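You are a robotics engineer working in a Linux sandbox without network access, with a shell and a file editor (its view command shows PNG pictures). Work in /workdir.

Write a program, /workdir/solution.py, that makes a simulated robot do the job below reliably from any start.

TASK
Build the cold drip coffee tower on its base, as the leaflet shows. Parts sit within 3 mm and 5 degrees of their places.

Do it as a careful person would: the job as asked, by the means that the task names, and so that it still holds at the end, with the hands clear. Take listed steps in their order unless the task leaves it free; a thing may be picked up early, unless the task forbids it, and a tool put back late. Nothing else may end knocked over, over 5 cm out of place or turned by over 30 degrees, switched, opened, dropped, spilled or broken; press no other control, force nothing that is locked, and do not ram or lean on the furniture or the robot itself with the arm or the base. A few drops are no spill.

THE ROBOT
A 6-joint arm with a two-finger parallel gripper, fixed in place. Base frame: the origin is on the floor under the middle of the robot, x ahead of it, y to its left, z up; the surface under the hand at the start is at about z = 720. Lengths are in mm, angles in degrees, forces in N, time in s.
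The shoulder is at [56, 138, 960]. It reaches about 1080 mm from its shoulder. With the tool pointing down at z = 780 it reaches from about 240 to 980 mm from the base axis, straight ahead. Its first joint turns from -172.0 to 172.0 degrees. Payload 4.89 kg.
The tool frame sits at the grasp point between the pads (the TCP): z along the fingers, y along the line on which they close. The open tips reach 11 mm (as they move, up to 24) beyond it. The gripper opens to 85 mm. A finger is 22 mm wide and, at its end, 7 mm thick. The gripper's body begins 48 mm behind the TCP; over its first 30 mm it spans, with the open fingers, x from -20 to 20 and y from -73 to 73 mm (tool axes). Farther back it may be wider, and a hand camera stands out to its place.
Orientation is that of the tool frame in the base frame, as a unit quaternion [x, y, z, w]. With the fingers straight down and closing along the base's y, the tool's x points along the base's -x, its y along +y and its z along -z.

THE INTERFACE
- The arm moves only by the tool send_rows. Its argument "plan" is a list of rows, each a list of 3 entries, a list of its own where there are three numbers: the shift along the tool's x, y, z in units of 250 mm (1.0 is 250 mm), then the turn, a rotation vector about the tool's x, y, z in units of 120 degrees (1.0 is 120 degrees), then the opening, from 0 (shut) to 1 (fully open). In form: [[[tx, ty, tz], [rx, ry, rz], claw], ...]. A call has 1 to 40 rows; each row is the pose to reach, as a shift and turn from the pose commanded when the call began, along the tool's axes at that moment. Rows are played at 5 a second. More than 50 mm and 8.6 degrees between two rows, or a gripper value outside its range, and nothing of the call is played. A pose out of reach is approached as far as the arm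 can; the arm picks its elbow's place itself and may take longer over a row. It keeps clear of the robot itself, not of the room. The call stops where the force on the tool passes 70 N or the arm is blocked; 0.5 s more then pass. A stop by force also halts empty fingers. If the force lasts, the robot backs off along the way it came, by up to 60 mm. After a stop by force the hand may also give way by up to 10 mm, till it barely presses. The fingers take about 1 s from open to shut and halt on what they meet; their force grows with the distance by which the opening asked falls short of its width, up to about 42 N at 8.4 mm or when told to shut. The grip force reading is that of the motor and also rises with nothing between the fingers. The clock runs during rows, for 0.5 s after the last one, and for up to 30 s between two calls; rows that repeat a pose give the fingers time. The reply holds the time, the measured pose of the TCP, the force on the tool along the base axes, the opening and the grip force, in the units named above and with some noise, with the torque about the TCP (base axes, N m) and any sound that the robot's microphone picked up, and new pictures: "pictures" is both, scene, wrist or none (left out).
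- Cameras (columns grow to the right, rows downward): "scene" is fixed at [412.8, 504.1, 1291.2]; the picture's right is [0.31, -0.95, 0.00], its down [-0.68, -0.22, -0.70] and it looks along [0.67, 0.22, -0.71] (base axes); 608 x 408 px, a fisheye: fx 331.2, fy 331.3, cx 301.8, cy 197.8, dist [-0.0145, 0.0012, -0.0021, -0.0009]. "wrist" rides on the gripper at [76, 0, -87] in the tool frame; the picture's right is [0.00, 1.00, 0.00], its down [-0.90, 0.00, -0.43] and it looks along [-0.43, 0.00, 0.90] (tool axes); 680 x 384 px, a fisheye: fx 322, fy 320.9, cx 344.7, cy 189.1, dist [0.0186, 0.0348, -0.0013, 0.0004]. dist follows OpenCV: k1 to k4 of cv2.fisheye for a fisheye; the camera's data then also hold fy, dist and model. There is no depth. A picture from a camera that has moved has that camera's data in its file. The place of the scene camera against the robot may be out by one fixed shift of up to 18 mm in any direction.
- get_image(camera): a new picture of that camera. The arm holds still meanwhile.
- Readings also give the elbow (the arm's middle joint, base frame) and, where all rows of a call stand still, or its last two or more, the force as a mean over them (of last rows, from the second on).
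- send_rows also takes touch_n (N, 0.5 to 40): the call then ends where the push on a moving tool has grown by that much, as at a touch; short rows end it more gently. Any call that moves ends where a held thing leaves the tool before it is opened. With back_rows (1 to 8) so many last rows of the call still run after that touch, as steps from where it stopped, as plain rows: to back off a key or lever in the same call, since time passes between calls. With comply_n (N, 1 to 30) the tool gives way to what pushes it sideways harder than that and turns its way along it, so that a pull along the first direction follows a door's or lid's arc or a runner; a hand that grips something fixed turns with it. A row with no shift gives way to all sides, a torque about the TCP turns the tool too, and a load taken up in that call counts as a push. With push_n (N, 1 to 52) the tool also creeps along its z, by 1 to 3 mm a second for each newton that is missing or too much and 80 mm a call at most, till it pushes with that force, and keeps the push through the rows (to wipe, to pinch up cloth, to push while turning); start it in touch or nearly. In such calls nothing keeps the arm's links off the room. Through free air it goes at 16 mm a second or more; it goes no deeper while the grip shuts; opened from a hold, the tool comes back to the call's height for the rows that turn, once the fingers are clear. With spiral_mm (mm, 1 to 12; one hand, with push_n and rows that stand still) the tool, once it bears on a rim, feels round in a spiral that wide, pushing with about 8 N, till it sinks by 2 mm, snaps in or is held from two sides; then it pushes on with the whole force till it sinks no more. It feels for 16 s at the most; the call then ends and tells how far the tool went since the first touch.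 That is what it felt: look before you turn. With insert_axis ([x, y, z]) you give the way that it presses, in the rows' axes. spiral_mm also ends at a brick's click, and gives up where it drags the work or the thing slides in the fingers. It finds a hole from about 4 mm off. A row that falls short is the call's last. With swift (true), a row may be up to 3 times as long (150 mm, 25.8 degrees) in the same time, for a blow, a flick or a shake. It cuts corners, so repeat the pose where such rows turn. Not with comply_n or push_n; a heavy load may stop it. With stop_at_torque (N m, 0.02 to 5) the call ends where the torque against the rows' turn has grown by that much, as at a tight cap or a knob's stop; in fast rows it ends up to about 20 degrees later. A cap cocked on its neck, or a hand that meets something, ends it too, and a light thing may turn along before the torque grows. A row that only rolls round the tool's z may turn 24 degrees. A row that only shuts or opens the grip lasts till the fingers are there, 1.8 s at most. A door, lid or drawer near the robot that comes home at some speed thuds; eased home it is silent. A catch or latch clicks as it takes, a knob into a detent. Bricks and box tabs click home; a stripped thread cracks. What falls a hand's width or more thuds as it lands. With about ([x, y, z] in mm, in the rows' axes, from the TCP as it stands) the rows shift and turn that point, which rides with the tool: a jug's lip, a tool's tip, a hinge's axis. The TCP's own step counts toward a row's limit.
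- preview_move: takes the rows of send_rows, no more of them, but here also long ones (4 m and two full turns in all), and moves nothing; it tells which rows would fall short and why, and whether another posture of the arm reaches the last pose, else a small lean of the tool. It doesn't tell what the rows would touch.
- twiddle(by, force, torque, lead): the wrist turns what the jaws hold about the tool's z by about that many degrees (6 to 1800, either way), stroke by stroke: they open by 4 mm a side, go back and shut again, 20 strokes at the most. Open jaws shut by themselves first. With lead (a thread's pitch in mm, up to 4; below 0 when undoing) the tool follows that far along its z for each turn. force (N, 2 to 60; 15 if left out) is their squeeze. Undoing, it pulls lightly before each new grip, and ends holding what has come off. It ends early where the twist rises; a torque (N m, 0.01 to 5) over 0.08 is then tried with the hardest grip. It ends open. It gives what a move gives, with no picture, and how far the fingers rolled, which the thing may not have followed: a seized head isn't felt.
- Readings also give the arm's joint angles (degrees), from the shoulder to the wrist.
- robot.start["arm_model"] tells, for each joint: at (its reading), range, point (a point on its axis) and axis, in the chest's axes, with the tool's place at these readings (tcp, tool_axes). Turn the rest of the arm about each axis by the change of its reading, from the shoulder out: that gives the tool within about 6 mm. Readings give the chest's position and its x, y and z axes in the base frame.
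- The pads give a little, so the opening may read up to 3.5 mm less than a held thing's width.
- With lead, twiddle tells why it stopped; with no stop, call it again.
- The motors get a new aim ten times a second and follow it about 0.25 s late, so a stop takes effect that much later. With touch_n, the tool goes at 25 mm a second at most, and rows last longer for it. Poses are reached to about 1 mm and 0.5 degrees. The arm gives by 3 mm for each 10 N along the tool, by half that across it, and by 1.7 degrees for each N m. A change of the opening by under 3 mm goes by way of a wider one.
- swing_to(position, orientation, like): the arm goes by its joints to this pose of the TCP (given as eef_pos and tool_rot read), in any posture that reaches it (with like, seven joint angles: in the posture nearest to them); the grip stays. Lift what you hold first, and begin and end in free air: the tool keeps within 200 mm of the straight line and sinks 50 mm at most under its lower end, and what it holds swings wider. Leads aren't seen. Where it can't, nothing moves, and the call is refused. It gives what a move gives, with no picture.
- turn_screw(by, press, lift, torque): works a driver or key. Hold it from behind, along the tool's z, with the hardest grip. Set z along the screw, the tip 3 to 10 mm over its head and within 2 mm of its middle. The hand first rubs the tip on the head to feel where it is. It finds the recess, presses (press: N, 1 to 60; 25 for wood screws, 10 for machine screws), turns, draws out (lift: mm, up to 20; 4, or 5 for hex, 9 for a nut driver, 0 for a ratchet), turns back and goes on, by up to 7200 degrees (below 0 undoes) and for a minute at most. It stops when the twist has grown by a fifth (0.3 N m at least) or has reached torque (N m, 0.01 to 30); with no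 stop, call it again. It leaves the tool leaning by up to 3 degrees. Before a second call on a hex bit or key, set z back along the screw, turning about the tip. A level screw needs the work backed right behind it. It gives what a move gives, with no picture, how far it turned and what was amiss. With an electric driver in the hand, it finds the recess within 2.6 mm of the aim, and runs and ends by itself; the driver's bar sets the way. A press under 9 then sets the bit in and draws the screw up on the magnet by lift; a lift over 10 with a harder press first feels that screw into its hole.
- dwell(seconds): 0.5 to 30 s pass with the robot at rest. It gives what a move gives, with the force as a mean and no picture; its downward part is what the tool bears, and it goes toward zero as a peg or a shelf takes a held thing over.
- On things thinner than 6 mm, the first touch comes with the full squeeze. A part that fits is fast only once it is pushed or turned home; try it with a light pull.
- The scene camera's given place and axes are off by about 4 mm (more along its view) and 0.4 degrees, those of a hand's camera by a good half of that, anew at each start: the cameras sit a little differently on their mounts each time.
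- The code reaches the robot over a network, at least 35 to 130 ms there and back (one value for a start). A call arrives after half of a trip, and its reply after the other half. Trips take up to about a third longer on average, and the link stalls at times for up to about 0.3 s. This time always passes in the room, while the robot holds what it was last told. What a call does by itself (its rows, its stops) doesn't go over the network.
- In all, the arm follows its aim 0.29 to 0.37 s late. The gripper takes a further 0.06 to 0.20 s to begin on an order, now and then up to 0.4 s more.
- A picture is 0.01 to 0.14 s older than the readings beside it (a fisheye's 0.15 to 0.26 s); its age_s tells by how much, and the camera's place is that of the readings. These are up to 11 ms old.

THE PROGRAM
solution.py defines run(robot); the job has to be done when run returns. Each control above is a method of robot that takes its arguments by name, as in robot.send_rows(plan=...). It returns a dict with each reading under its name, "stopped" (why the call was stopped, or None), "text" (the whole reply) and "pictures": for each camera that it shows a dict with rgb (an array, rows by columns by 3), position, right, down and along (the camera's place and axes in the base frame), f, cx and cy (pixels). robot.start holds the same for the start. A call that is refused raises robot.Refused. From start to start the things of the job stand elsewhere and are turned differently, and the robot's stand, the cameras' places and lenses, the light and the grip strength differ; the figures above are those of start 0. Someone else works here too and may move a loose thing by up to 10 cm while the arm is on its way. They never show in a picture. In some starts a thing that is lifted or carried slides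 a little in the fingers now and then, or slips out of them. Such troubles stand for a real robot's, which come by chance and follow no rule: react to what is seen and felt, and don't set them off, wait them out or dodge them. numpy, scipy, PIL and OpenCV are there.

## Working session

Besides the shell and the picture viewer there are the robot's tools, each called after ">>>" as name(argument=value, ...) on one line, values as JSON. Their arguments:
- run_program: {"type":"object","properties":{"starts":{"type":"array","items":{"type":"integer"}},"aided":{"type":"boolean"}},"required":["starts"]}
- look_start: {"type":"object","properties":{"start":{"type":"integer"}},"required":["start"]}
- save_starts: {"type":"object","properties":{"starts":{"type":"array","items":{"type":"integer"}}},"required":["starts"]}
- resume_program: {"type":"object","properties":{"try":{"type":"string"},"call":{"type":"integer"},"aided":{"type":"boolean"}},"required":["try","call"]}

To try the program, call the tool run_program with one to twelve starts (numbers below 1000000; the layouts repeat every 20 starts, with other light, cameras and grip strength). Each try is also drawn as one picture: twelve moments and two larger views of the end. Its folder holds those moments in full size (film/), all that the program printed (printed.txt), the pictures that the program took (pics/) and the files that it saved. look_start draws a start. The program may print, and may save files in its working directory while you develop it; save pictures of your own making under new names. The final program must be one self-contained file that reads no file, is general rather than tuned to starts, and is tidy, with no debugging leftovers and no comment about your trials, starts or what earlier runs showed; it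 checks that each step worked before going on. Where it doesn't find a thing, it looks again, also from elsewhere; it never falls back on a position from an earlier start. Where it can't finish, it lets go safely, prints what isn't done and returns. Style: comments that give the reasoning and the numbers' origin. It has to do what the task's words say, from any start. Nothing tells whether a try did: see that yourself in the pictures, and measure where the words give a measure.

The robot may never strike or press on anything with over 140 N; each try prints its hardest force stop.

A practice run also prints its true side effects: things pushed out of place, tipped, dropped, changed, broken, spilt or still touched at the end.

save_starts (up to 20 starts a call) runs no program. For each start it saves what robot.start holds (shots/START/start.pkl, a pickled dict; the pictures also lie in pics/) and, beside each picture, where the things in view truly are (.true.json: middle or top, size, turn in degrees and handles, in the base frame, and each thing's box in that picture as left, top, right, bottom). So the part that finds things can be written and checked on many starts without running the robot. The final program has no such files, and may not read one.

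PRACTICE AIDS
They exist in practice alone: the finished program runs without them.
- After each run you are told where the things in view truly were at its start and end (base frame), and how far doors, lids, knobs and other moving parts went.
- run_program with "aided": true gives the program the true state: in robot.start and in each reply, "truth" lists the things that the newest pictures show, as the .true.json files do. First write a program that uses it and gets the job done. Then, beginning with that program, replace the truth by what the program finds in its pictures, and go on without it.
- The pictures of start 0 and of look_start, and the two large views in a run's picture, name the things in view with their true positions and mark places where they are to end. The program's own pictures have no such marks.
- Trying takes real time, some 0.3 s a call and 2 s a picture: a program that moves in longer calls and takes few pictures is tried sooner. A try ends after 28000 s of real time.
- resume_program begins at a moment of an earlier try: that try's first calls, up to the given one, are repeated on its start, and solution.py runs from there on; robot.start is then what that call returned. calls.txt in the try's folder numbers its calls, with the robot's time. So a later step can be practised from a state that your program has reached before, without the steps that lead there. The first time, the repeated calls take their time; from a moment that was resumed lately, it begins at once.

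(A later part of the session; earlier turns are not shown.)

```bash
cd /workdir && sed -n 1,500p src/e_task.py
```

```text
# ---------------------------------------------------------------- how things rest

POSTS = (PALE_POST, DARK_POST)
PEGGED = (*POSTS, VALVE)  # these stand on a pin or in a hole, where they may lean
DISCS = (CORK, LID)  # these are too flat to lie on their sides, but may land on their tops
# The two circles (height on the axis, radius) that a part rests on when it has fallen over.
LIES_ON = {VALVE: ((26, 9.8), (74, 7.3)), SPREADER: ((3, 21.8), (39, 4.8)),
           PALE_POST: ((0, 8.3), (88, 8.3)), DARK_POST: ((0, 8.3), (100, 8.3)),
           GLASS: ((0, 28.5), (66, 28.5)), CHAMBER: ((14, 26), (76, 26)), RESERVOIR: ((13, 31), (74, 31)),
           CORK: ((14.7, 29.3), (14.7, 11)), LID: ((28.5, 6), (28.5, 0))}
# These are top-heavy on a spout or a knob, and may come to lean on that and their shoulder.
LEANS_ON = {CHAMBER: [((0, 16.4), (14, 26))], RESERVOIR: [((0, 16.4), (12.5, 31))], LID: [((10.1, 32), (26.5, 9))]}


def standing(place, lean=25):
    return place[2, 2] > np.cos(np.radians(lean))


def plumb(place):
    """Whether a thing is upright or upside down."""
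    return abs(place[2, 2]) > np.cos(np.radians(10))


def centred(shape, place):
    """The same way of resting, with the thing's middle over the origin."""
    return shifted(place, -apply(place, shape.middle()) * (1, 1, 0))


def lying(shape, circles, levels):
    """A part fallen over toward x, with two of its circles resting at these levels."""
    (z1, r1), (z2, r2) = circles
    slope = np.arctan2(r2 - r1, z2 - z1) + np.arcsin((levels[1] - levels[0]) / np.hypot(r2 - r1, z2 - z1))
    height = levels[0] + r1 * np.cos(slope) - z1 * np.sin(slope)
    return centred(shape, pose(height * UP, turn('y', 90 - np.degrees(slope))))


def flat(shape):
    return lying(shape, LIES_ON[shape], (0, 0))


def rests(shape, table):
    """The ways in which a loose thing may rest, the usual one first. A deck may lie on the other.
    Either end of the valve or a post may lie on the rack. A post may reach up to the rack's pins
    or the base too, or stand aslant, wedged on a pin or leaning on its neighbours."""
    feet = {DECK: (RAIL_TOP, 0, RAIL_TOP + DECK.height()), VALVE: (),
            PALE_POST: (RACK_TOP, 0), DARK_POST: (RACK_TOP, 0)}.get(shape, (0,))
    levels = table + np.array([0] + [RACK_TOP] * (shape in PEGGED) + [BASE_TOP] * (shape in POSTS))
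    aslant = [pose((table + RACK_TOP + 4) * UP, turn('y', lean)) for lean in (14, 28, 43, 60) if shape in POSTS]
    return ([pose((table + z) * UP) for z in feet] + [centred(shape, place) for place in aslant]
            + [lying(shape, LIES_ON[shape], pair) for pair in product(levels, repeat=2) if shape in LIES_ON]
            + [lying(shape, circles, (table, table)) for circles in LEANS_ON.get(shape, ())])


def turns(shape, rest):
    """The turns about the vertical that make a resting thing look different."""
    if shape in (BASE, DECK, RACK):
        return np.arange(-90, 90, 2)
    if shape is FULL_RACK:
        return np.arange(0, 360, 1.5)
    return np.arange(0, 360, 6) if shape is PUMP or not plumb(rest) else (0,)


def footing(shape, place):
    """The frame that a resting thing turns and tips about: at its foot, or its lowest point."""
    if standing(place):
        return pose(place[:3, 3])
    points = apply(place, shape.hull())
    return pose(points[points[:, 2].argmin()], turn('z', heading(place[:3, 2])))


def fit_fallen(views, shape, place, apart_from):
    """Pull a part that has fallen over onto the edges, from a rough place."""
    grid, frame, steep = {0: (-4, 4, 2), 1: (-4, 4, 2)}, pose(place[:3, 3]), standing(place, 65)
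    if shape in POSTS:  # its pin is placed best, and it may rest in ways between those tried
        sway = (-9, 9, 3) if steep else (-3, 3, 1.5)
        grid, frame = {0: (-2, 2, 1), 1: (-2, 2, 1), 3: sway, 4: sway}, place @ pose(105 * UP)
    place = nudged(place, search(views, shape, place, grid, frame, apart_from), frame)
    rises = shape in POSTS and len(views) > 1  # it takes two views to tell a height
    place = refine(views, shape, place, (2, 2, rises, 2 * steep, 2, 3), footing(shape, place), None, apart_from)
    if shape is GLASS:  # its outline is the same from both ends, but its floor is thick
        ends = place, place @ pose(shape.height() * UP, turn('x', 180))
        return max(ends, key=lambda end: agreement(views, GLASS_FLOOR, end, apart_from))
    return place


def around(part, reach):
    """A window of the worktop round a part."""
    x, y = part.middle()[:2]
    return x - reach, y - reach, x + reach, y + reach


# ---------------------------------------------------------------- grips and seats

# width: what the pads close on. tip: height of the fingertips on the standing part.
# bite: how far above the fingertips the hold's middle lies.
Grip = namedtuple('Grip', 'width tip bite')
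GRIPS = {GLASS: Grip(56.6, 38, 14), CORK: Grip(58.6, 5.5, 5), CHAMBER: Grip(51.6, 48, 14),
         SPREADER: Grip(9.4, 22, 9), RESERVOIR: Grip(62, 46, 14), LID: Grip(18, 14.5, 7),
         VALVE: Grip(14.5, 61.5, 7), PALE_POST: Grip(17, 62, 13), DARK_POST: Grip(17, 72, 14),
         # A deck is wider than the hand opens: one finger goes into its middle hole, where its
         # corners bear 13.5 from the centre, and the other onto a long side, 52.5 from it.
         DECK: Grip(39, -4, 9)}
LYING_GRIPS = GRIPS | {LID: Grip(64, 6.2, 2)}  # by its brim, since its knob is underneath
# Where along its axis a lying part may be taken, nearest to its balance first.
ACROSS = {GLASS: (33, 12, 54), CHAMBER: (44, 25, 65), RESERVOIR: (43, 24, 63),
          PALE_POST: (50, 65, 35, 78, 20, 8), DARK_POST: (50, 65, 35, 78, 20, 92, 8)}
YAWS = np.arange(0, 360, 15)
OVER_TABLE = 1  # the fingertips' height when they take what lies flat
HOVER = 105  # from this far above a grip, the camera has the part in the middle of its picture


def lying_tools(part, width, along, yaw, pitch, aside=0, depth=12):
    """Poses of the tool with its pads on a lying part's axis, so far along it, and their lowest
    corner so deep under it, but over the table, both as it lies and when it is laid flat. At a yaw
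    of 0 the camera looks from foot to top; what lies on its top is alike from all sides."""
    middle = apply(part.pose, along * UP)
    height = min(middle[2] - part.hull()[:, 2].min(), apply(flat(part.shape), along * UP)[2])
    depth = min(height - OVER_TABLE, depth)
    sin, cos = np.sin(np.radians(abs(pitch))), np.cos(np.radians(pitch))
    across = min(depth / (sin + 1e-9), 22) / 2  # 22: a finger's width
    contact = (aside - np.sign(pitch) * (11 - across), 0, tip_reach(width) - (depth - across * sin) / cos)
    sides = YAWS if plumb(part.pose) else [heading(part.pose[:3, 2])]
    return [pose(middle, down(side + yaw, pitch)) @ pose(np.negative(contact)) for side in sides]


def grips(part, table):
    """Ways to take a part that is to be set upright, best first: each a width, and poses of
    the tool that hold the part alike."""
    width, tip, bite = (GRIPS if standing(part.pose) else LYING_GRIPS)[part.shape]
    if not standing(part.pose):
        # The fingers lean toward the part's foot, so the hand leans as far to stand it up.
        # A yaw of 0 shows the camera the part's side, the other one only its top.
        for yaw, pitch in (0, 45), (0, 35), (0, 62), (180, -45), (180, -35):
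            yield width, lying_tools(part, width, tip + bite, yaw, pitch)
        return
    tip = max(tip, table + OVER_TABLE - part.pose[2, 3])
    holds = [(width, [0], YAWS)]  # with the offsets of the hold's middle from the part's
    if part.shape is DECK:  # by a long side, or else by an end, which is 10 mm farther out
        holds = [(width, (33, -33), (0, 180)), (width + 10, (38, -38), (90, 270))]
    for (width, offsets, yaws), pitch in product(holds, (0, -8, 8, -16, 16, -26, 26, -38, 38)):
        lean = np.radians(abs(pitch))
        height = tip + bite * np.cos(lean) + 11 * np.sin(lean)  # 11: half a finger
        for offset in offsets:
            tool = pose((0, offset, height), down(0, pitch)) @ pose((0, 0, bite - tip_reach(width)))
            yield width, [part.pose @ pose(rotation=turn('z', yaw)) @ tool for yaw in yaws]


def flat_grips(part):
    """Ways to take a lying part that stays lying: across it, or else by its two ends. A shallow
    grip keeps the fingers above a board that it lies on or has rolled against."""
    (width, tip, bite), length = LYING_GRIPS[part.shape], part.shape.height()
    ways = [(width, along, 0, 0, depth) for depth in ((12, 3.5) if part.shape in ACROSS else (12,))
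            for along in ACROSS.get(part.shape, [tip + bite])]
    if part.shape is VALVE:
        ways += [(9.4, 11, 0, 0, 12)]  # by its needle
        ways += [(length, length / 2, 90, aside, 12) for aside in (0, 4, -4)]
    for pitch, (width, along, yaw, aside, depth), flip in product((0, -20, 20, -35, 35), ways, (0, 180)):
        if not (pitch and aside):
            yield width, lying_tools(part, width, along, yaw + flip, pitch, aside, depth)


class Seat:
    """Where a part belongs: at a point of another part, or on the shoulders of four posts."""

    def __init__(self, supports, point):
        self.supports, self.point = supports, point
        self.entry = supports[0].shape.height() - point[2]  # how deep the part goes in

    @property
    def pose(self):
        points = np.array([apply(thing.pose, self.point) for thing in self.supports])
        if len(points) == 1:
            return pose(points[0])
        spokes = (points - points.mean(0))[:, :2] @ (1, 1j)
        yaw = np.angle(spokes @ np.conj(np.array(CORNERS) @ (1, 1j)), deg=True)
        return pose(points.mean(0), turn('z', yaw))

    def tools(self, hold):
        """The poses of the tool that put a part, held like this, on the seat."""
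        yaws = YAWS if len(self.supports) == 1 else (0, 180)
        return [self.pose @ pose(rotation=turn('z', yaw)) @ inverse(hold) for yaw in yaws]

    def touched(self):
        """The support that the hand may come as near to as the part's grip brings it."""
        return self.supports if len(self.supports) == 1 else []


class Spot:
    """A place to leave a part at for a while: on the table, or where it was taken from."""
    supports, entry = (), 14  # as deep as the rack's pins go

    def __init__(self, shape, place):
        self.pose, self.yaws = place, YAWS if len(turns(shape, place)) == 1 else (0,)

    def tools(self, hold):
        return [self.pose @ pose(rotation=turn('z', yaw)) @ inverse(hold) for yaw in self.yaws]

    def touched(self):
        return []


class Brink(Spot):
    """So near the table, the hand can't turn a disc right over. It sets it on its edge, leaning
    65 degrees, and it falls onto its foot; the lid's knob would pull it back only from 74 on."""

    def __init__(self, shape, place):
        super().__init__(shape, place)
        lean = pose(rotation=turn('y', 65))
        self.lean = shifted(lean, -apply(lean, shape.hull())[:, 2].min() * UP)

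    def tools(self, hold):
        onward = pose(rotation=turn('z', heading(hold[2])))  # the edge that the fingers point to goes down
        return super().tools(hold @ onward @ inverse(self.lean))


# room: the least gap to other things, at the part and at its seat.
Plan = namedtuple('Plan', 'room tool width opening')


class Stuck(Exception):
    """The job can't go on."""


class Setback(Stuck):
    """A step went wrong in a way that another try may mend."""


class Lost(Setback):
    """A part is not where it was thought to be."""


class Hemmed(Setback):
    """Other things leave the hand no room to take a part."""


# ---------------------------------------------------------------- the job

WORKTOP = (120, -220, 1080, 820)  # the part of the table that the arm reaches
ALL_ROUND = (-110, 0, 110)  # turns of the hand that put the camera on three sides of a thing
FINE = 9  # poses along a way are checked this far apart, so no finger skips the 10 mm of a deck
IN_SOCKET = (0, 0, SOCKET.height() - 25)  # the valve goes in up to its collar
LOOSE = (CORK, SPREADER, CHAMBER, RESERVOIR, GLASS, LID, VALVE)
# Agreements: the bare table gives up to 0.2, a part in plain sight 0.5 to 0.85.
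FAINT, LIKELY, SURE = 0.2, 0.3, 0.42


class Builder:
    def __init__(self, robot):
        self.arm, self.camera = Arm(robot), Camera(robot.start)
        self.table = 720.0  # as the task gives it, until the fingers have felt it
        self.base = self.rack = self.socket = self.rails = None
        self.fixtures, self.loose, self.built, self.first_views = [], [], [], []
        self.held = self.hold = self.width = None  # the part in the hand, its pose and its width there
        self.latest = self.origin = None  # the part that the hand last went for, and where that was
        self.knocks = 0

    def things(self, *apart_from):
        return [t for t in self.fixtures + self.loose + self.built if t not in apart_from]

    # ---- moving

    def room(self, tools):
        load = None if self.held is None else apply(self.hold, self.held.shape.hull())
        return self.arm.room(tools, max(self.arm.width, self.arm.opening), self.things(self.held), self.table, load)

    def raised(self, tool, level):
        """The pose lifted to this level, and moved in or out as far as the arm's reach asks."""
        tool = shifted(tool, (level - tool[2, 3]) * UP)
        inward = unit((self.arm.shoulder - tool[:3, 3]) * (1, 1, 0))
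        options = (shifted(tool, pull * inward) for pull in sorted(range(-200, 300, 25), key=abs))
        return next((t for t in options if self.arm.links(t) is not None), tool)

    def check_grip(self):
        """Shut fingers close further as soon as the part has left them."""
        if self.held is not None:
            self.held.pose = self.arm.tool @ self.hold
            if abs(self.arm.width - self.width + 1) > 5:
                self.held = None
                raise Lost('it slipped out of the fingers')

    def go(self, *poses, step=48):
        """Move. A knock means that things are not as they seem: look again, and go slowly
        from then on. A second one ends the job."""
        arrived = self.arm.move(*poses, step=min(step, 12) if self.knocks else step)
        self.check_grip()
        if self.arm.reply['stopped']:
            self.knocks += 1
            raise (Lost if self.knocks == 1 else Stuck)('the arm met something unforeseen')
        if not arrived:
            raise Setback('the arm did not get there')

    def travel(self, goal):
        """Go to a pose in free air, by the lowest way that keeps clear of everything."""
        def reached(way):  # the arm may stand just outside the reach that its model allows
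            return list(dropwhile(lambda t: self.arm.links(t) is None, self.arm.path([start, *way], FINE))) or way

        start = self.arm.aim
        # A way needs no more room than its ends have, but it never leads into anything.
        wanted = min(20, self.room(reached([start, goal])[:1]) - 1, max(self.room([goal]) - 1, 0))
        level, tight = max(start[2, 3], goal[2, 3]), []
        for rise in (None, 0, 35, 70, 110, 160, 220, 290):
            way = [goal] if rise is None else [self.raised(start, level + rise), self.raised(goal, level + rise), goal]
            gap = self.room(reached(way))
            if gap < max(wanted, 0):
                tight.append((gap, way))
            elif self.arm.reaches(way):
                return self.go(*way, step=48 if gap > 8 else 24)
        for gap, way in sorted(tight, key=lambda entry: -entry[0]):
            if gap > min(wanted, 0) and self.arm.reaches(way):
                return self.go(*way, step=24)
        raise Setback('the arm has no free way')

    def rise(self, height):
        """Straight up, and gently for the first 25 mm."""
        start = self.arm.aim
        self.go(*[shifted(start, h * UP) for h in (25, height) if h <= height], step=25)

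    def back_off(self):
        """Draw the empty hand up out of whatever it is in, and open it."""
        for _ in range(5):
            if self.arm.room([self.arm.aim], 85, self.things(), self.table) > 10:
                break
            self.arm.move(shifted(self.arm.aim, 30 * UP), step=25)
        self.arm.grip(85)

    def look(self):
        reply = self.arm.picture()
        self.check_grip()
        return save_view(self, View(self.camera, reply, self.things()), reply)  # DEV
        return View(self.camera, reply, self.things())

    def look_from(self, tool):
        """A view from this pose, or from as little above it as the things round it allow."""
        options = (self.raised(tool, tool[2, 3] + rise) for rise in range(0, 300, 20))
        self.travel(next((t for t in options if self.room([t]) > 15), tool))
        return self.look()

    def look_down(self, thing, height, yaws):
        """Views with the hand so high over a thing, turned from straight ahead by these angles."""
        point = np.r_[thing.middle()[:2], thing.hull()[:, 2].min() + height]
        ahead = self.arm.plane(pose(point, down(0)))
        return [self.look_from(pose(point, down(ahead + yaw))) for yaw in yaws]

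    # ---- finding

    def survey(self, turned):
        """Views of the whole worktop from two arcs, 380 mm above it."""
        self.arm.opening, views = 85, []
        for radius, bearing in (400, 0), (400, 36), (400, 68), (690, 57), (690, 36), (690, 15), (690, -6):
            eye = self.arm.shoulder * (1, 1, 0) + turn('z', bearing + turned) @ (radius, 0, self.table + 380)
            axes = down(bearing + turned, 10)
            views.append(self.look_from(pose(eye - axes @ self.camera.mount[:3, 3], axes)))
        return views

    def candidates(self, chart, shape, ways=None, apart_from=()):
        """Places in the chart's window that look like the shape resting in one of these ways,
        by default its usual one. Gives (agreement, pose), best first."""
        found, views = [], chart.views
        for rest in ways or rests(shape, self.table)[:1]:
            yaws = turns(shape, rest)
            if plumb(rest) or shape is VALVE:
                spread = (2, 2, 0, 0, 2 * (shape is VALVE), 3 * (len(yaws) > 1))
                for place in chart.matches(shape, rest, yaws, 8):
                    place = refine(views, shape, place, spread, footing(shape, place), None, apart_from)
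                    found.append((agreement(views, shape, place, apart_from), place))
                continue
            # What has fallen over looks much the same turned round, so each sector of turns has its
            # say. Any straight edge passes for one of its sides: edges seen at first don't count.
            for sector in np.array_split(yaws, 6):
                for place in chart.matches(shape, rest, sector, 3):
                    place = fit_fallen(views, shape, place, apart_from)
                    score = agreement(views, shape, place, apart_from)
                    if score > FAINT:
                        score -= max(agreement(self.first_views, shape, place), 0)
                        if shape in POSTS:  # a pin in plain sight is marked 0.7
                            score += 0.3 * (chart.marked(shape, place) - 0.7)
                            score -= 0.15 * self.floats(shape, place, apart_from)
                        found.append((score, place))
        return sorted(found, key=lambda entry: -entry[0])

    def floats(self, shape, place, apart_from):
        """Whether a fallen post is sunk in the table, or has a half that rests on nothing known.
        A steep one may be held by its foot alone."""
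        halves = np.split(apply(place, np.outer(np.linspace(0, 100, 26), UP)), 2)[:2 - standing(place, 40)]
        gaps = [min(half[:, 2].min() - self.table, *(t.distance(half).min() for t in self.things(*apart_from)))
                for half in halves]
        return max(gaps) > shape.girth() + 2.5 or apply(place, shape.hull())[:, 2].min() < self.table - 2

    def taken(self, shape, place, apart_from=()):
        """Whether another known thing stands at this place. A part that fell over may have
        pushed a light one aside, so a fifth of it may reach into that one's old place; the tower
        gives no way, though."""
        if standing(place, 10):
            core, others = place[:3, 3] + np.outer(np.arange(3, 40, 6), UP), self.things(self.rails, *apart_from)
            others = [t for t in others if not (t is self.rack and shape in POSTS)]  # its pins go into them
            return any(t.distance(core).min() < 1 for t in others)
        axis = np.outer(np.arange(3, shape.height(), 3), UP)
        core, flesh = apply(place, axis), -shape.distance(axis)
        # A pump head may be mistaken for the valve, but for nothing else.
        others = [t for t in self.things(*apart_from) if t.shape is not PUMP or shape is VALVE]
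        return (any((t.distance(core) < 1).mean() > 0.2 * (shape is not VALVE) for t in others)
                or any((t.distance(core) < flesh - 8).any() for t in self.built))

    def take_stock(self):
        """Find everything, with more views from elsewhere as long as something is missing."""
        for turned in (0, -12, 12):
            with suppress(Setback):
                views = self.survey(turned)
                self.first_views = self.first_views or views[:]
                self.focus(views)
                if self.find_kit(views) and self.calibrate(views) and self.find_kit(views):
                    break
        else:
            raise Stuck('the base, the decks and the rack were not all found')
        views += self.sort_posts()
        # The valve may hide behind the posts; it lies too low to be in the way, so it can wait.
        if self.find_loose(views) - {VALVE}:
            views += self.survey(turned + 8)
            self.find_loose(views)
        for score, place in self.candidates(Chart(views, around(self.rack, 260), 1.5, 50), PUMP):
            if score > LIKELY and not self.taken(PUMP, place):
                self.fixtures.append(Thing(PUMP, place))
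                note('pump', score, apply(inverse(self.rack.pose), place[:3, 3])[:2])  # DEV
        self.measure(self.base, self.look_down(self.base, 125, (90, -90)))

    def focus(self, views):
        """The views only fall on each other if the camera's height on its mount is right to about
        4 mm. Take the height at which a deck shows best."""
        def sharpness(error):
            self.camera.correct(error)
            return max((score for score, _ in self.candidates(Chart(views, WORKTOP, 2, 130), DECK)), default=0)

        for view in views:
            view.screen([])
        self.camera.correct(max(np.outer((0, -4, 4, -8, 8, -12, 12), (0, 0, 1, 0, 0, 0)), key=sharpness))

    def find_kit(self, views):
        """Enter the base, the decks and the posts, with what holds them and the leaflets behind."""
        for view in views:
            view.screen([])
        chart = Chart(views, WORKTOP, 2, 130)
        found = [entry for shape, count in ((BASE, 1), (FULL_RACK, 1), (DECK, 2))
                 for entry in self.candidates(chart, shape)[:count]]
        note('kit', np.array([score for score, _ in found]) * 100)  # DEV
        if len(found) < 4 or min(score for score, _ in found) < LIKELY:
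            return False
        base, rack, *decks = (place for _, place in found)
        # The decks lie in a row on two rails, and the leaflet leans back 28 degrees behind them.
        middle = (decks[0][:3, 3] + decks[1][:3, 3]) / 2
        row = pose((*middle[:2], self.table), decks[0][:3, :3])
        if row[:3, 1] @ (middle - self.arm.shoulder) < 0:
            row = row @ pose(rotation=turn('z', 180))
        foot = row @ pose((0, 68, 0))
        sheets = foot @ pose(rotation=turn('x', -28))
        change = search(views, LEAFLETS, sheets, {0: (-90, 90, 4), 1: (-30, 30, 2.5), 5: (-8, 8, 1)}, foot)
        note('leaflet', change, agreement(views, LEAFLETS, nudged(sheets, change, foot)))  # DEV
        self.base, self.rack, self.rails = Thing(BASE, base), Thing(RACK, rack), Thing(RAILS, row)
        self.socket = Thing(SOCKET, rack @ pose((*RACK_SOCKET, 0)))
        self.fixtures = [self.socket, self.rack, self.rails, Thing(LEAFLETS, nudged(sheets, change, foot))]
        self.loose = [Thing(DECK, place) for place in decks]
        self.loose += [Thing(DARK_POST, rack @ pose((*slot, RACK_TOP))) for slot in RACK_SLOTS]
        self.built = [self.base]
        for view in views:
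            view.screen(self.things())
        return True

    def find_loose(self, views):
        """Enter the small parts, the clearest first; gives the shapes that were not found."""
        self.loose = [t for t in self.loose if t.shape not in LOOSE]
        chart, missing = Chart(views, WORKTOP, 2, 90), set(LOOSE)
        found = [(score, shape, place) for shape in LOOSE for score, place in self.candidates(chart, shape)]
        for score, shape, place in sorted(found, key=lambda entry: -entry[0]):
            if shape in missing and score > LIKELY and not self.taken(shape, place):
                self.loose.append(Thing(shape, place))
                missing.remove(shape)
                note('found', shape.name, score, place[:2, 3], true_of(self, self.loose[-1], place))  # DEV
        return missing

    def calibrate(self, views):
        """The camera's mount is a few mm out, the fits less than one. Views of a deck from three
        sides and two heights show by how much, once the fingers have felt how high it lies.
        False if the views can't be brought to agree."""
        decks = [t for t in self.loose if t.shape is DECK]
        deck = min(decks, key=lambda t: np.linalg.norm(t.pose[:3, 3] - self.arm.shoulder))
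        close = [self.look_down(deck, height, [yaw])[0]
                 for yaw, height in ((-120, 150), (-120, 70), (0, 70), (0, 150), (120, 150), (120, 70))]
        tips = [deck.pose @ pose((0, 0, DECK.height() + tip_reach(85)), down(yaw)) for yaw in (90, -90)]
        tool = self.best_of(tips, 85, [deck])[1]
        self.travel(shifted(tool, 35 * UP))
        felt = self.arm.feel(shifted(tool, -15 * UP))
        error = self.arm.tool[2, 3] - tool[2, 3]
        self.rise(50)
        note('table', error, felt)  # DEV
        if not felt:
            return False
        if abs(error) > 1.5:  # a touch tells the height to about 1 mm
            self.table += error
            for thing in self.things():
```

```bash
cd /workdir && sed -n 500,1000p src/e_task.py
```

```text
            for thing in self.things():
                thing.pose = shifted(thing.pose, error * UP)
        calibrate(self.camera, views + close, decks)
        note('calib', self.camera.error, min(agreement([view], DECK, deck.pose, [deck]) for view in close))  # DEV
        return all(agreement([view], DECK, deck.pose, [deck]) > FAINT for view in close)

    def sort_posts(self):
        """Tell the four pale posts from the dark ones by their shoulders, which are 12 mm lower."""
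        views = self.look_down(self.rack, 175, (100, 0, -100))
        self.measure(self.rack, views)
        self.socket.pose = self.rack.pose @ pose((*RACK_SOCKET, 0))
        posts = [t for t in self.loose if t.shape in POSTS]
        for post, slot in zip(posts, RACK_SLOTS):
            post.pose = self.rack.pose @ pose((*slot, RACK_TOP))
        paleness = [agreement(views, PALE_POST, t.pose, [t]) - agreement(views, DARK_POST, t.pose, [t]) for t in posts]
        for k in np.argsort(paleness)[4:]:
            posts[k].shape = PALE_POST
        note('posts', np.sort(paleness) * 100)  # DEV
        return views

    def measure(self, thing, views, least=SURE):
        """Fit a thing closely; False, and no change, if the pictures don't show it there."""
        pinned = thing in self.built and any(t.shape is DECK for t in self.built[self.built.index(thing):])
        leans = thing.shape in PEGGED and standing(thing.pose) and not pinned  # a deck holds its posts upright
        tips, spins = leans or not standing(thing.pose), len(turns(thing.shape, thing.pose)) > 1
        grid = {k: (-4, 4, 1) for k in (0, 1)} | {k: (-8, 8, 2) for k in (3, 4) if leans}
        small, large = (1, 1, 0, 0.2 * leans, 0.2 * tips, spins), (1.5, 1.5, 0, 3 * leans, 3 * tips, 2 * spins)
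        if thing.shape in POSTS and not standing(thing.pose, 10):  # what it rests on is only a guess
            small = large = (2, 2, 3, 2 * leans, 3, 2)
        score, fit = follow(views, thing, thing.pose, footing(thing.shape, thing.pose), small, large, grid)
        note_fit(self, views, thing, fit, score)  # DEV
        if score >= SURE:
            thing.pose = fit
        return score >= least

    def spot(self, part, views, reach, ways):
        """Find a part within reach of its last place, resting in one of these ways."""
        for score, place in self.candidates(Chart(views, around(part, reach), 1, 90), part.shape, ways, [part]):
            if not self.taken(part.shape, place, [part]):
                note('spot', part.shape.name, score, place[:3, 3], 'tilt', angle_between(place[:3, 2], UP), true_of(self, part, place))  # DEV
                keep(views[-1], part, place, 'spot')  # DEV
                if score > SURE - 0.04:
                    part.pose = place
                    return True
                break
        return False

    def racked(self):
        """The rack and all that stands on it."""
        parts = [t for t in self.loose if t.shape in PEGGED and standing(t.pose)]
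        return [self.rack, self.socket] + [t for t in parts if self.rack.distance(t.pose[None, :3, 3])[0] < 3]

    def relocate(self, thing):
        """Find the tower or the rack that a thing belongs to again, in case it was moved."""
        group = self.built if thing in self.built else self.racked()
        board = [t for t in group if t.shape in (BASE, DECK, RACK)][-1]
        views = self.look_down(board, 220, (70, -70))
        chart = Chart(views, around(board, 125), 1.5, 130)
        score, place = max(self.candidates(chart, board.shape, [centred(board.shape, board.pose)], group),
                           key=lambda entry: entry[0], default=(0, None))
        note('RELOCATE', board.shape.name, score, None if place is None else delta(board.pose, place, board.pose))  # DEV
        if score < SURE:
            raise Setback(f'the {board.shape.name} is not seen')
        move = place @ inverse(board.pose)
        for member in group:
            member.pose = move @ member.pose
        for view in views:
            view.screen(self.things())
        return views

    def guesses(self, part):
        """Places where a lost part may be: round its last one, and then wherever the worktop
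        shows something like it that was not there at first."""
        shape, known = part.shape, [t for t in self.things() if t.shape not in (RACK, LEAFLETS)]
        for turned in (None, 0, -12, 12):
            if turned is None:
                chart = Chart(self.look_down(part, 260, ALL_ROUND), around(part, 200), 1.5, 90)
            else:
                chart = Chart(self.survey(turned), WORKTOP, 2.5, 90)
                for view, earlier in zip(chart.views, self.first_views):
                    view.keep_news(earlier, known, self.table)
            found = self.candidates(chart, shape, rests(shape, self.table))
            note('guesses', turned, [(round(float(s), 2), apply(p, shape.middle()).round().tolist()) for s, p in found if not self.taken(shape, p)][:3], truth_now(part))  # DEV
            least = LIKELY if turned is None else FAINT
            found = [Thing(shape, place) for score, place in found if score > least and not self.taken(shape, place)]
            for _ in range(3):
                if found:
                    yield found[0].pose
                    found = [t for t in found if np.linalg.norm(t.middle() - found[0].middle()) > 30]

    def seek(self, part):
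        """Find a lost part: on the rack if it came from there or was going there, else by a close
        look at each guess."""
        ways, last = rests(part.shape, self.table), part.middle()
        part.pose = self.socket.pose @ pose(IN_SOCKET) if part.shape is VALVE else self.origin
        if part in self.racked() and self.measure(part, self.relocate(part)):
            return
        part.pose = shifted(ways[0], last * (1, 1, 0))
        self.loose.remove(part)
        try:
            for part.pose in self.guesses(part):
                with suppress(Setback):
                    views = self.look_down(part, 170, ALL_ROUND)
                    if self.spot(part, views, 40, ways):
                        break
            else:
                raise Stuck(f'the {part.shape.name} is nowhere to be seen')
        finally:
            self.loose.append(part)
        # It may have pushed its neighbours, or someone has moved them.
        for other in self.loose[:-1] + [t for t in self.fixtures if t.shape is PUMP]:
            if other.distance(part.hull()).min() < 90 and not self.measure(other, views):
                self.find_again(other, views)

    # ---- taking

    def best_of(self, tools, width, apart_from=()):
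        """Of poses to come down on, the one with most room, as (room, pose). 12 mm are room
        enough; then the one with the wrist nearest to the middle of its roll is best. Reach is
        kept spare for the corrections that closer looks will bring."""
        tools = sorted(tools, key=lambda t: abs(self.arm.stance(t)[6]))
        best = (-np.inf, tools[0])
        for tool in tools:
            for heights in (0, HOVER), np.arange(0, HOVER + FINE, FINE):  # the ends alone rule most out
                way = [shifted(tool, height * UP) for height in heights]
                gap = self.arm.room(way, width, self.things(*apart_from), self.table, spare=5)
                if gap <= best[0] + 1:
                    break
            else:
                best = gap, tool
            if gap >= 12:
                break
        return best

    def plan(self, part, seat):
        """The first way to take a part that has 5 mm of room both there and at its seat, or
        else the one that has most."""
        best = Plan(0, None, None, None)
        ways = grips(part, self.table) if standing(seat.pose) else flat_grips(part)
        for (width, tools), spare in product(ways, (16, 8)):
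            opening = min(width + spare, 85)
            gap, tool = self.best_of(tools, opening, [part])
            if gap > best.room + 0.5:
                goals = seat.tools(inverse(tool) @ part.pose)
                gap = min(gap, self.best_of(goals, width + 7, [part, *seat.touched()])[0])
                if gap > best.room + 0.5:
                    best = Plan(gap, tool, width, opening)
            if best.room >= 5:
                break
        return best

    def find_again(self, part, views):
        """Whether a part is still there, or as near as someone may have moved it."""
        stands = standing(part.pose)
        if stands and (part in self.racked() or part.pose[2, 3] > self.table + RAIL_TOP + 1):
            return self.measure(part, views)
        if stands or part.shape is VALVE:
            ways = [rest for rest in rests(part.shape, self.table) if standing(rest) == stands]
            return self.spot(part, views, 125, ways)
        return self.measure(part, views, LIKELY)  # one view can't tell how a fallen part lies, only confirm it

    def approach(self, part, seat):
        """Bring the open fingers just above the part; gives the plan to grip it by."""
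        for _ in range(5):
            plan = self.plan(part, seat)
            if plan.tool is None:
                raise Hemmed('the hand has no room to take it there')
            relative = inverse(part.pose) @ plan.tool
            note('take', part.shape.name, part.pose[:3, 3], 'yaw,pitch', ypr(plan.tool), 'open', plan.opening, 'room', plan.room)  # DEV
            hover, self.arm.opening = shifted(plan.tool, HOVER * UP), 85  # open fingers hide least
            if self.room([hover]) < min(plan.room, 10):
                self.arm.grip(plan.opening)
            self.travel(hover)
            views = [self.look()]
            if not self.find_again(part, views):
                raise Lost('it is not where it was')
            if np.abs(apply(part.pose @ relative, (0, 0, -60)) - apply(plan.tool, (0, 0, -60))).max() > 5:
                continue
            # Look again from just above it: that is more exact, and it may have been moved.
            above = part.hull()[:, 2].max() + 14 - apply(plan.tool, (0, 0, tip_reach(plan.opening)))[2]
            self.arm.opening = plan.opening
            self.go(shifted(part.pose @ relative, above * UP), step=30)
            views.append(self.look())
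            if self.measure(part, views[1:], least=LIKELY) and self.measure(part, views):
                self.go(shifted(part.pose @ relative, above * UP))
                return plan._replace(tool=part.pose @ relative)
            self.go(hover)
        raise Lost('it is not seen clearly')

    def take(self, part, seat):
        self.latest, self.origin = part, part.pose
        _, tool, width, opening = self.approach(part, seat)
        if self.arm.feel(tool) and self.arm.tool[2, 3] > tool[2, 3] + 2:
            self.rise(HOVER)
            raise Lost('the fingers met something')
        at = self.arm.tool
        self.arm.grip(0)
        note('grip', self.arm.width, self.arm.reply['grip_force'], 'miss', (inverse(at) @ tool)[:3, 3], 'F', self.arm.reply['contact_force'])  # DEV
        if not width - 5 < self.arm.width < width + 2:
            self.arm.grip(opening)
            self.rise(HOVER)
            raise Lost('the fingers did not close on it')
        # The pads centre the part between them, and a deck's hole centres it on the finger too.
        miss = (inverse(at) @ tool)[:3, 3] * (part.shape is not DECK, 0, 1)
        self.held, self.hold, self.width, self.origin = part, pose(miss) @ inverse(tool) @ part.pose, width, part.pose
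        self.rise(HOVER)

    # ---- placing

    def check_hold(self):
        """Look how the part sits in the fingers, where it may have slid; gives the view."""
        view, part = self.look(), self.held
        pads = view.tool @ pose((0, 0, tip_reach(self.width) - GRIPS[part.shape].bite))
        wide = part.shape is DECK
        score, place = follow([view], part, view.tool @ self.hold, pads,
                              (0.5, 0.4 + wide, 0.3, 0.3, 0.5, wide), (1.5, 0.4 + wide, 4, 0.5 + 2 * wide, 4, 2 * wide),
                              {0: (-6, 6, 1), 2: (-6, 14, 1), 4: (-16, 16, 2)})
        note('hold', score, delta(view.tool @ self.hold, place, pads), 'w', self.arm.width, true_of(self, part, place))  # DEV
        keep(view, part, place, 'hold')  # DEV
        if score >= LIKELY:
            self.hold = inverse(view.tool) @ place
        return view

    def viewpoints(self, goal, seat):
        """The best pose from which the camera sees the seat past the part in the hand, and the
        best one well away from that."""
        ahead, aside = unit(-goal[:3, 0] * (1, 1, 0)), goal[:3, 1]
        opaque, options = [t for t in self.things(self.held) if not t.shape.clear], []
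        for lift, forward, side in product((45, 90), (0, 35, 70), (0, 70, -70, 115, -115)):
            tool = shifted(goal, (seat.entry + lift) * UP + forward * ahead + side * aside)
            sight = Sight(self.camera, tool, self.arm.width, [*opaque, Thing(self.held.shape, tool @ self.hold)])
            seen = sum(len(sight.edges(t.shape, t.pose, [t])[0]) for t in seat.supports)
            options.append((seen / np.sqrt(np.linalg.norm(sight.eye[:3, 3] - seat.pose[:3, 3])), tool))
        tools = [tool for _, tool in sorted(options, key=lambda entry: -entry[0]) if self.room([tool]) > 15]
        tools.append(shifted(goal, HOVER * UP))
        return tools[:1] + [tool for tool in tools if apart(tool, tools[0]) > 100][:1]

    def find_seat(self, goal, seat, doubt):
        """Measure the supports. Little of them may show, so it takes two views when in doubt,
        or when the first one shifts a support by more than its play of 1.5 mm."""
        places, views = {support: support.pose for support in seat.supports}, []
        for tool in self.viewpoints(goal, seat):
            self.travel(tool)
            views.append(self.check_hold())
            for support, place in places.items():
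                support.pose = place
            if not any([self.measure(support, views, LIKELY) for support in places]):
                self.relocate(seat.supports[0])
                return
            shifts = [apply(t.pose, seat.point) - apply(place, seat.point) for t, place in places.items()]
            if not doubt and np.linalg.norm(shifts, axis=1).max() < 1.5:
                return

    def insert(self, goal, seat, tries):
        """Lower the part to the goal. Where it lands on a rim, lift it and try the likeliest
        spot beside that one: chamfers and play catch about 1.2 mm, the aim is good to 0.8."""
        def caught(offset):
            return np.exp(-(np.linalg.norm(spots - offset, axis=1) / 1.2) ** 4)

        # A harder push helps a pin along its chamfer. The shallow plugs of the cork and the lid
        # have none, and would only be tilted in the fingers; the hard table is met slowly too.
        entry = seat.entry
        pushes = ((3, 4), (8, 4)) if seat.supports and entry > 8 else ((3, 1.2),)
        spots = np.array(list(product(np.linspace(-4, 4, 21), np.linspace(-4, 4, 21), [0])))
        belief = np.exp(-np.linalg.norm(spots, axis=1) / 0.8)
        for _ in range(tries):
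            offset = max(spots, key=lambda spot: belief @ caught(spot))
            self.go(shifted(goal, offset + (entry + 5) * UP), step=15)
            for force, step in pushes:
                felt = self.arm.feel(shifted(goal, offset - 6 * UP), force, step)
                self.check_grip()
                miss = self.arm.tool[:3, 3] - goal[:3, 3]
                note('down', force, offset[:2], 'short', miss[2], 'at', miss[:2], 'F', self.arm.reply['contact_force'], felt)  # DEV
                if miss[2] < 1:
                    break
            if felt and miss[2] < min(entry / 2, 4):
                return True
            belief *= 1 - 0.85 * caught(miss * (1, 1, 0))
            self.go(shifted(goal, offset + (entry + 5) * UP), step=15)
        return False

    def release(self):
        """Open just enough, and draw the hand straight up."""
        self.held = None
        self.arm.grip(min(self.width + 7, 85))
        self.rise(HOVER - 15)
        self.arm.grip(85)

    def landing(self, tool):
        """The pose, raised till the fingertips clear the table: a part may slide up between
        them, and is then let go from there."""
        tips = apply(tool, [(x, 0, tip_reach(self.width)) for x in (-11, 11)])
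        return shifted(tool, max(self.table - tips[:, 2].min(), 0) * UP)

    def best_goal(self, seat):
        """Of the poses that bring the part in the hand to a seat, the best one, as (room, pose)."""
        return self.best_of(map(self.landing, seat.tools(self.hold)), self.width + 7, [self.held, *seat.touched()])

    def put(self, seat):
        """Set the part in the hand on a seat or a spot, and let go."""
        part = self.held
        for tries in (3, 6, 9) if seat.supports else (3,):
            gap, goal = self.best_goal(seat)
            note('put', gap, ypr(goal))  # DEV
            if gap < 0:
                raise Setback('the hand has no room to set it down')
            turned = inverse(seat.pose) @ goal @ self.hold
            if seat.supports:
                self.find_seat(goal, seat, doubt=tries > 3)
            self.travel(shifted(seat.pose @ turned @ inverse(self.hold), (seat.entry + 22) * UP))
            self.check_hold()
            if self.insert(self.landing(seat.pose @ turned @ inverse(self.hold)), seat, tries):
                part.pose = seat.pose @ turned
                return self.release()
            self.rise(25)
        raise Setback('it does not go in')

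    def inspect(self, part, seat):
        """Measure a part on its seat from two sides, which tells its height too."""
        part.pose, spins = seat.pose, part.shape is DECK
        views, tool = [self.look()], self.arm.aim
        yaw = wrap(heading(tool[:3, 1]) - 90 - self.arm.plane(tool))
        views += self.look_down(part, tool[2, 3] - seat.pose[2, 3], [yaw - np.copysign(110, yaw)])
        score, fit = follow(views, part, seat.pose, seat.pose,
                            (1, 1, 0, 0.2, 0.2, spins), (1.5, 1.5, 3, 3, 3, 2 * spins),
                            {0: (-4, 4, 1), 1: (-4, 4, 1), 2: (0, 8, 2)})
        note('inspect', part.shape.name, score, delta(seat.pose, fit, pose(seat.pose[:3, 3])), STATE['follow'], true_of(self, part, fit))  # DEV
        keep(views[0], part, fit, 'inspect'), keep(views[1], part, fit, 'inspect')  # DEV
        if score < LIKELY:
            raise Lost('it is not seen on its seat')
        part.pose = fit
        if np.linalg.norm(fit[:3, 3] - seat.pose[:3, 3]) > 3 or angle_between(fit[:3, 2], UP) > 5:
            raise Setback('it does not sit right')

    # ---- making room, and standing up what lies

    def clearings(self, part, upright):
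        """Spots for a part to stand or lie at on the table before the rails, with plenty of
        room round them, the nearest first."""
        points = [apply(self.rails.pose, (x, y, 0)) for x in range(-300, 151, 75) for y in range(-420, -119, 75)]
        points = [p for p in points if min(t.distance(p[None] + 8 * UP)[0] for t in self.things(part)) > 85]
        points.sort(key=lambda point: np.linalg.norm(point - part.middle()))
        if upright:
            return [Spot(part.shape, pose(point)) for point in points]
        yaws = heading(part.pose[:3, 2]) + np.array(sorted(wrap(YAWS[::3]), key=abs))
        return [Spot(part.shape, pose(point, turn('z', yaw)) @ flat(part.shape)) for point in points for yaw in yaws]

    def set_down(self):
        """Leave the part in the hand where it stood before, or else in a clearing."""
        part = self.held
        spots = [Spot(part.shape, self.origin)] if standing(self.origin, 10) else []
        spots += self.clearings(part, standing(self.origin))
        for spot in islice((s for s in spots if self.best_goal(s)[0] > 0), 4):
            try:
                return self.put(spot)
            except Setback:
                if self.held is None:
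                    raise
        raise Stuck(f'there is no room to set the {part.shape.name} down')

    def make_room(self, part):
        """Move the nearest standing part that may be in the hand's way to a clearing."""
        gaps = {t: t.distance(part.hull()).min() for t in self.loose
                if t is not part and t.shape not in (DECK, VALVE) and standing(t.pose)}
        for other in sorted((t for t in gaps if gaps[t] < 90), key=gaps.get):
            for spot in [s for s in self.clearings(other, True) if part.distance(s.pose[None, :3, 3])[0] > 130][:3]:
                if self.plan(other, spot).tool is not None:
                    self.take(other, spot)
                    return self.put(spot)
        raise Lost('nothing that is in its way can be moved')

    def lay_aside(self, part):
        """Move a lying part that is hemmed in to where the hand can take it to stand it up."""
        def roomy(spot):
            ways = grips(Thing(part.shape, spot.pose), self.table)
            return any(self.best_of(tools, width + 16, [part])[0] >= 12 for width, tools in ways)

        for spot in islice(filter(roomy, self.clearings(part, False)), 10):
            if self.plan(part, spot).tool is not None:
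                self.take(part, spot)
                return self.put(spot)

    def stand_up(self, part):
        """Stand a lying part up with the hand leaning, to take it anew from straight above:
        the valve in the rack's socket, a post on a free pin, anything else on the table."""
        if part.shape is VALVE:
            stands = [Seat([self.socket], IN_SOCKET)]
        elif part.shape in POSTS:
            stands = [Seat([self.rack], (*slot, RACK_TOP)) for slot in RACK_SLOTS]
            stands = [seat for seat in stands if not self.taken(part.shape, seat.pose, [part, self.rack])]
        elif part.shape in DISCS:
            stands = [Brink(part.shape, spot.pose) for spot in self.clearings(part, True)]
        else:
            stands = self.clearings(part, True)
        if all(self.plan(part, stand).room < 5 for stand in stands[:4]):
            self.lay_aside(part)
        if not stands:
            raise Stuck(f'there is no room to stand the {part.shape.name} up')
        stand = max(stands[:4], key=lambda stand: min(self.plan(part, stand).room, 5))
        self.take(part, stand)
        self.put(stand)
        if part.shape in DISCS:
            self.seek(part)

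    # ---- building

    def next_part(self, shape):
        """Of like parts, one that rests on another goes first, then the one that the growing
        tower would hem in most. One that lies on its side goes last, when fewer stand round it."""
        def rank(part):
            tools, tower = next(grips(part, self.table))[1], [Thing(TOWER, self.base.pose)]
            return (not standing(part.pose, 65), part.pose[2, 3] < self.table + RAIL_TOP + 5,
                    max(self.arm.room([tool], 85, tower, -np.inf) for tool in tools))

        if not any(t.shape is shape for t in self.loose):
            self.origin = pose(self.socket.pose[:3, 3] - 50 * UP)  # unknown; the valve lies near the rack
            self.loose.append(Thing(shape, self.origin))
            self.seek(self.loose[-1])
        return min((t for t in self.loose if t.shape is shape), key=rank)

    def fit(self, shape, seat):
        """Bring a part to its seat, with new tries after setbacks."""
        part, trouble, arrived = self.next_part(shape), None, False
        for _ in range(25):
            try:
                if self.held is not None:
                    self.set_down()
                elif arrived:  # also when it slipped just over the seat: it may have dropped in
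                    self.inspect(part, seat)
                    self.loose.remove(part)
                    self.built.append(part)
                    return part
                elif trouble is Lost:
                    self.seek(self.latest)
                    part, trouble = self.next_part(shape), None
                elif trouble is Hemmed:
                    trouble = None
                    self.make_room(part)
                elif not standing(part.pose):
                    self.stand_up(part)
                else:
                    self.take(part, seat)
                    self.put(seat)
            except Setback as setback:
                print(f'{shape.name}: {setback}; trying again')
                note('SETBACK', shape.name, setback)  # DEV
                trouble = Lost if trouble is Lost else type(setback)
                if self.held is None:
                    self.back_off()
            arrived = not arrived and apart(part.pose, seat.pose) < 10
        raise Stuck(f'the {shape.name} could not be fitted')

    def middle_of(self, support, height):
        """A seat on a support's axis. The joints' play of 1 mm each must not add up, so it is
        drawn halfway toward the base's axis, by 0.4 mm at the most."""
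        off = support.pose[:3, :3].T @ ((self.base.pose - support.pose)[:3, 3] * (1, 1, 0))
        return Seat([support], height * UP + unit(off) * min(np.linalg.norm(off) / 2, 0.4))

    def build(self):
        """The leaflet's steps. Each seat is where the part's foot comes to lie on its support."""
        self.take_stock()
        glass = self.fit(GLASS, self.middle_of(self.base, RECESS_FLOOR))
        self.fit(CORK, self.middle_of(glass, 66 - 6.7))  # its plug goes into the glass
        pale = [self.fit(PALE_POST, Seat([self.base], (*corner, BASE_TOP))) for corner in CORNERS]
        deck = self.fit(DECK, Seat(pale, (0, 0, 88)))
        chamber = self.fit(CHAMBER, self.middle_of(deck, 10 - 14))  # its spout goes through the deck
        self.fit(SPREADER, self.middle_of(chamber, 49))  # on the coffee
        dark = [self.fit(DARK_POST, Seat([post], (0, 0, 88 + 10))) for post in pale]  # on the deck
        deck = self.fit(DECK, Seat(dark, (0, 0, 100)))
        reservoir = self.fit(RESERVOIR, self.middle_of(deck, 10 - 12))
        self.fit(VALVE, self.middle_of(reservoir, 17 - 25))  # its collar on the reservoir's floor
        self.fit(LID, self.middle_of(reservoir, 74 - 6))

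    def withdraw(self):
        """Leave the hand empty and clear of everything. What it holds is set down in
        a free place, or else straight down till it rests."""
        with suppress(Stuck):
            if self.held is not None:
                self.set_down()
        with suppress(Stuck):
            if self.held is not None:
                any(self.arm.feel(shifted(self.arm.aim, -150 * UP)) for _ in range(3))
                self.release()
        self.back_off()


STEPS = (['catch glass', 'cork ring'] + 4 * ['pale post'] + ['lower deck', 'coffee chamber', 'drip spreader']
         + 4 * ['dark post'] + ['upper deck', 'reservoir', 'valve', 'lid'])


def run(robot):
    builder = Builder(robot)
    try:
        builder.build()
        print('The tower is built.')
    except (Stuck, robot.Refused) as problem:
        print(f"Stopped: {problem}. Not fitted: {', '.join(STEPS[len(builder.built[1:]):])}.")
    with suppress(robot.Refused):
        builder.withdraw()
```

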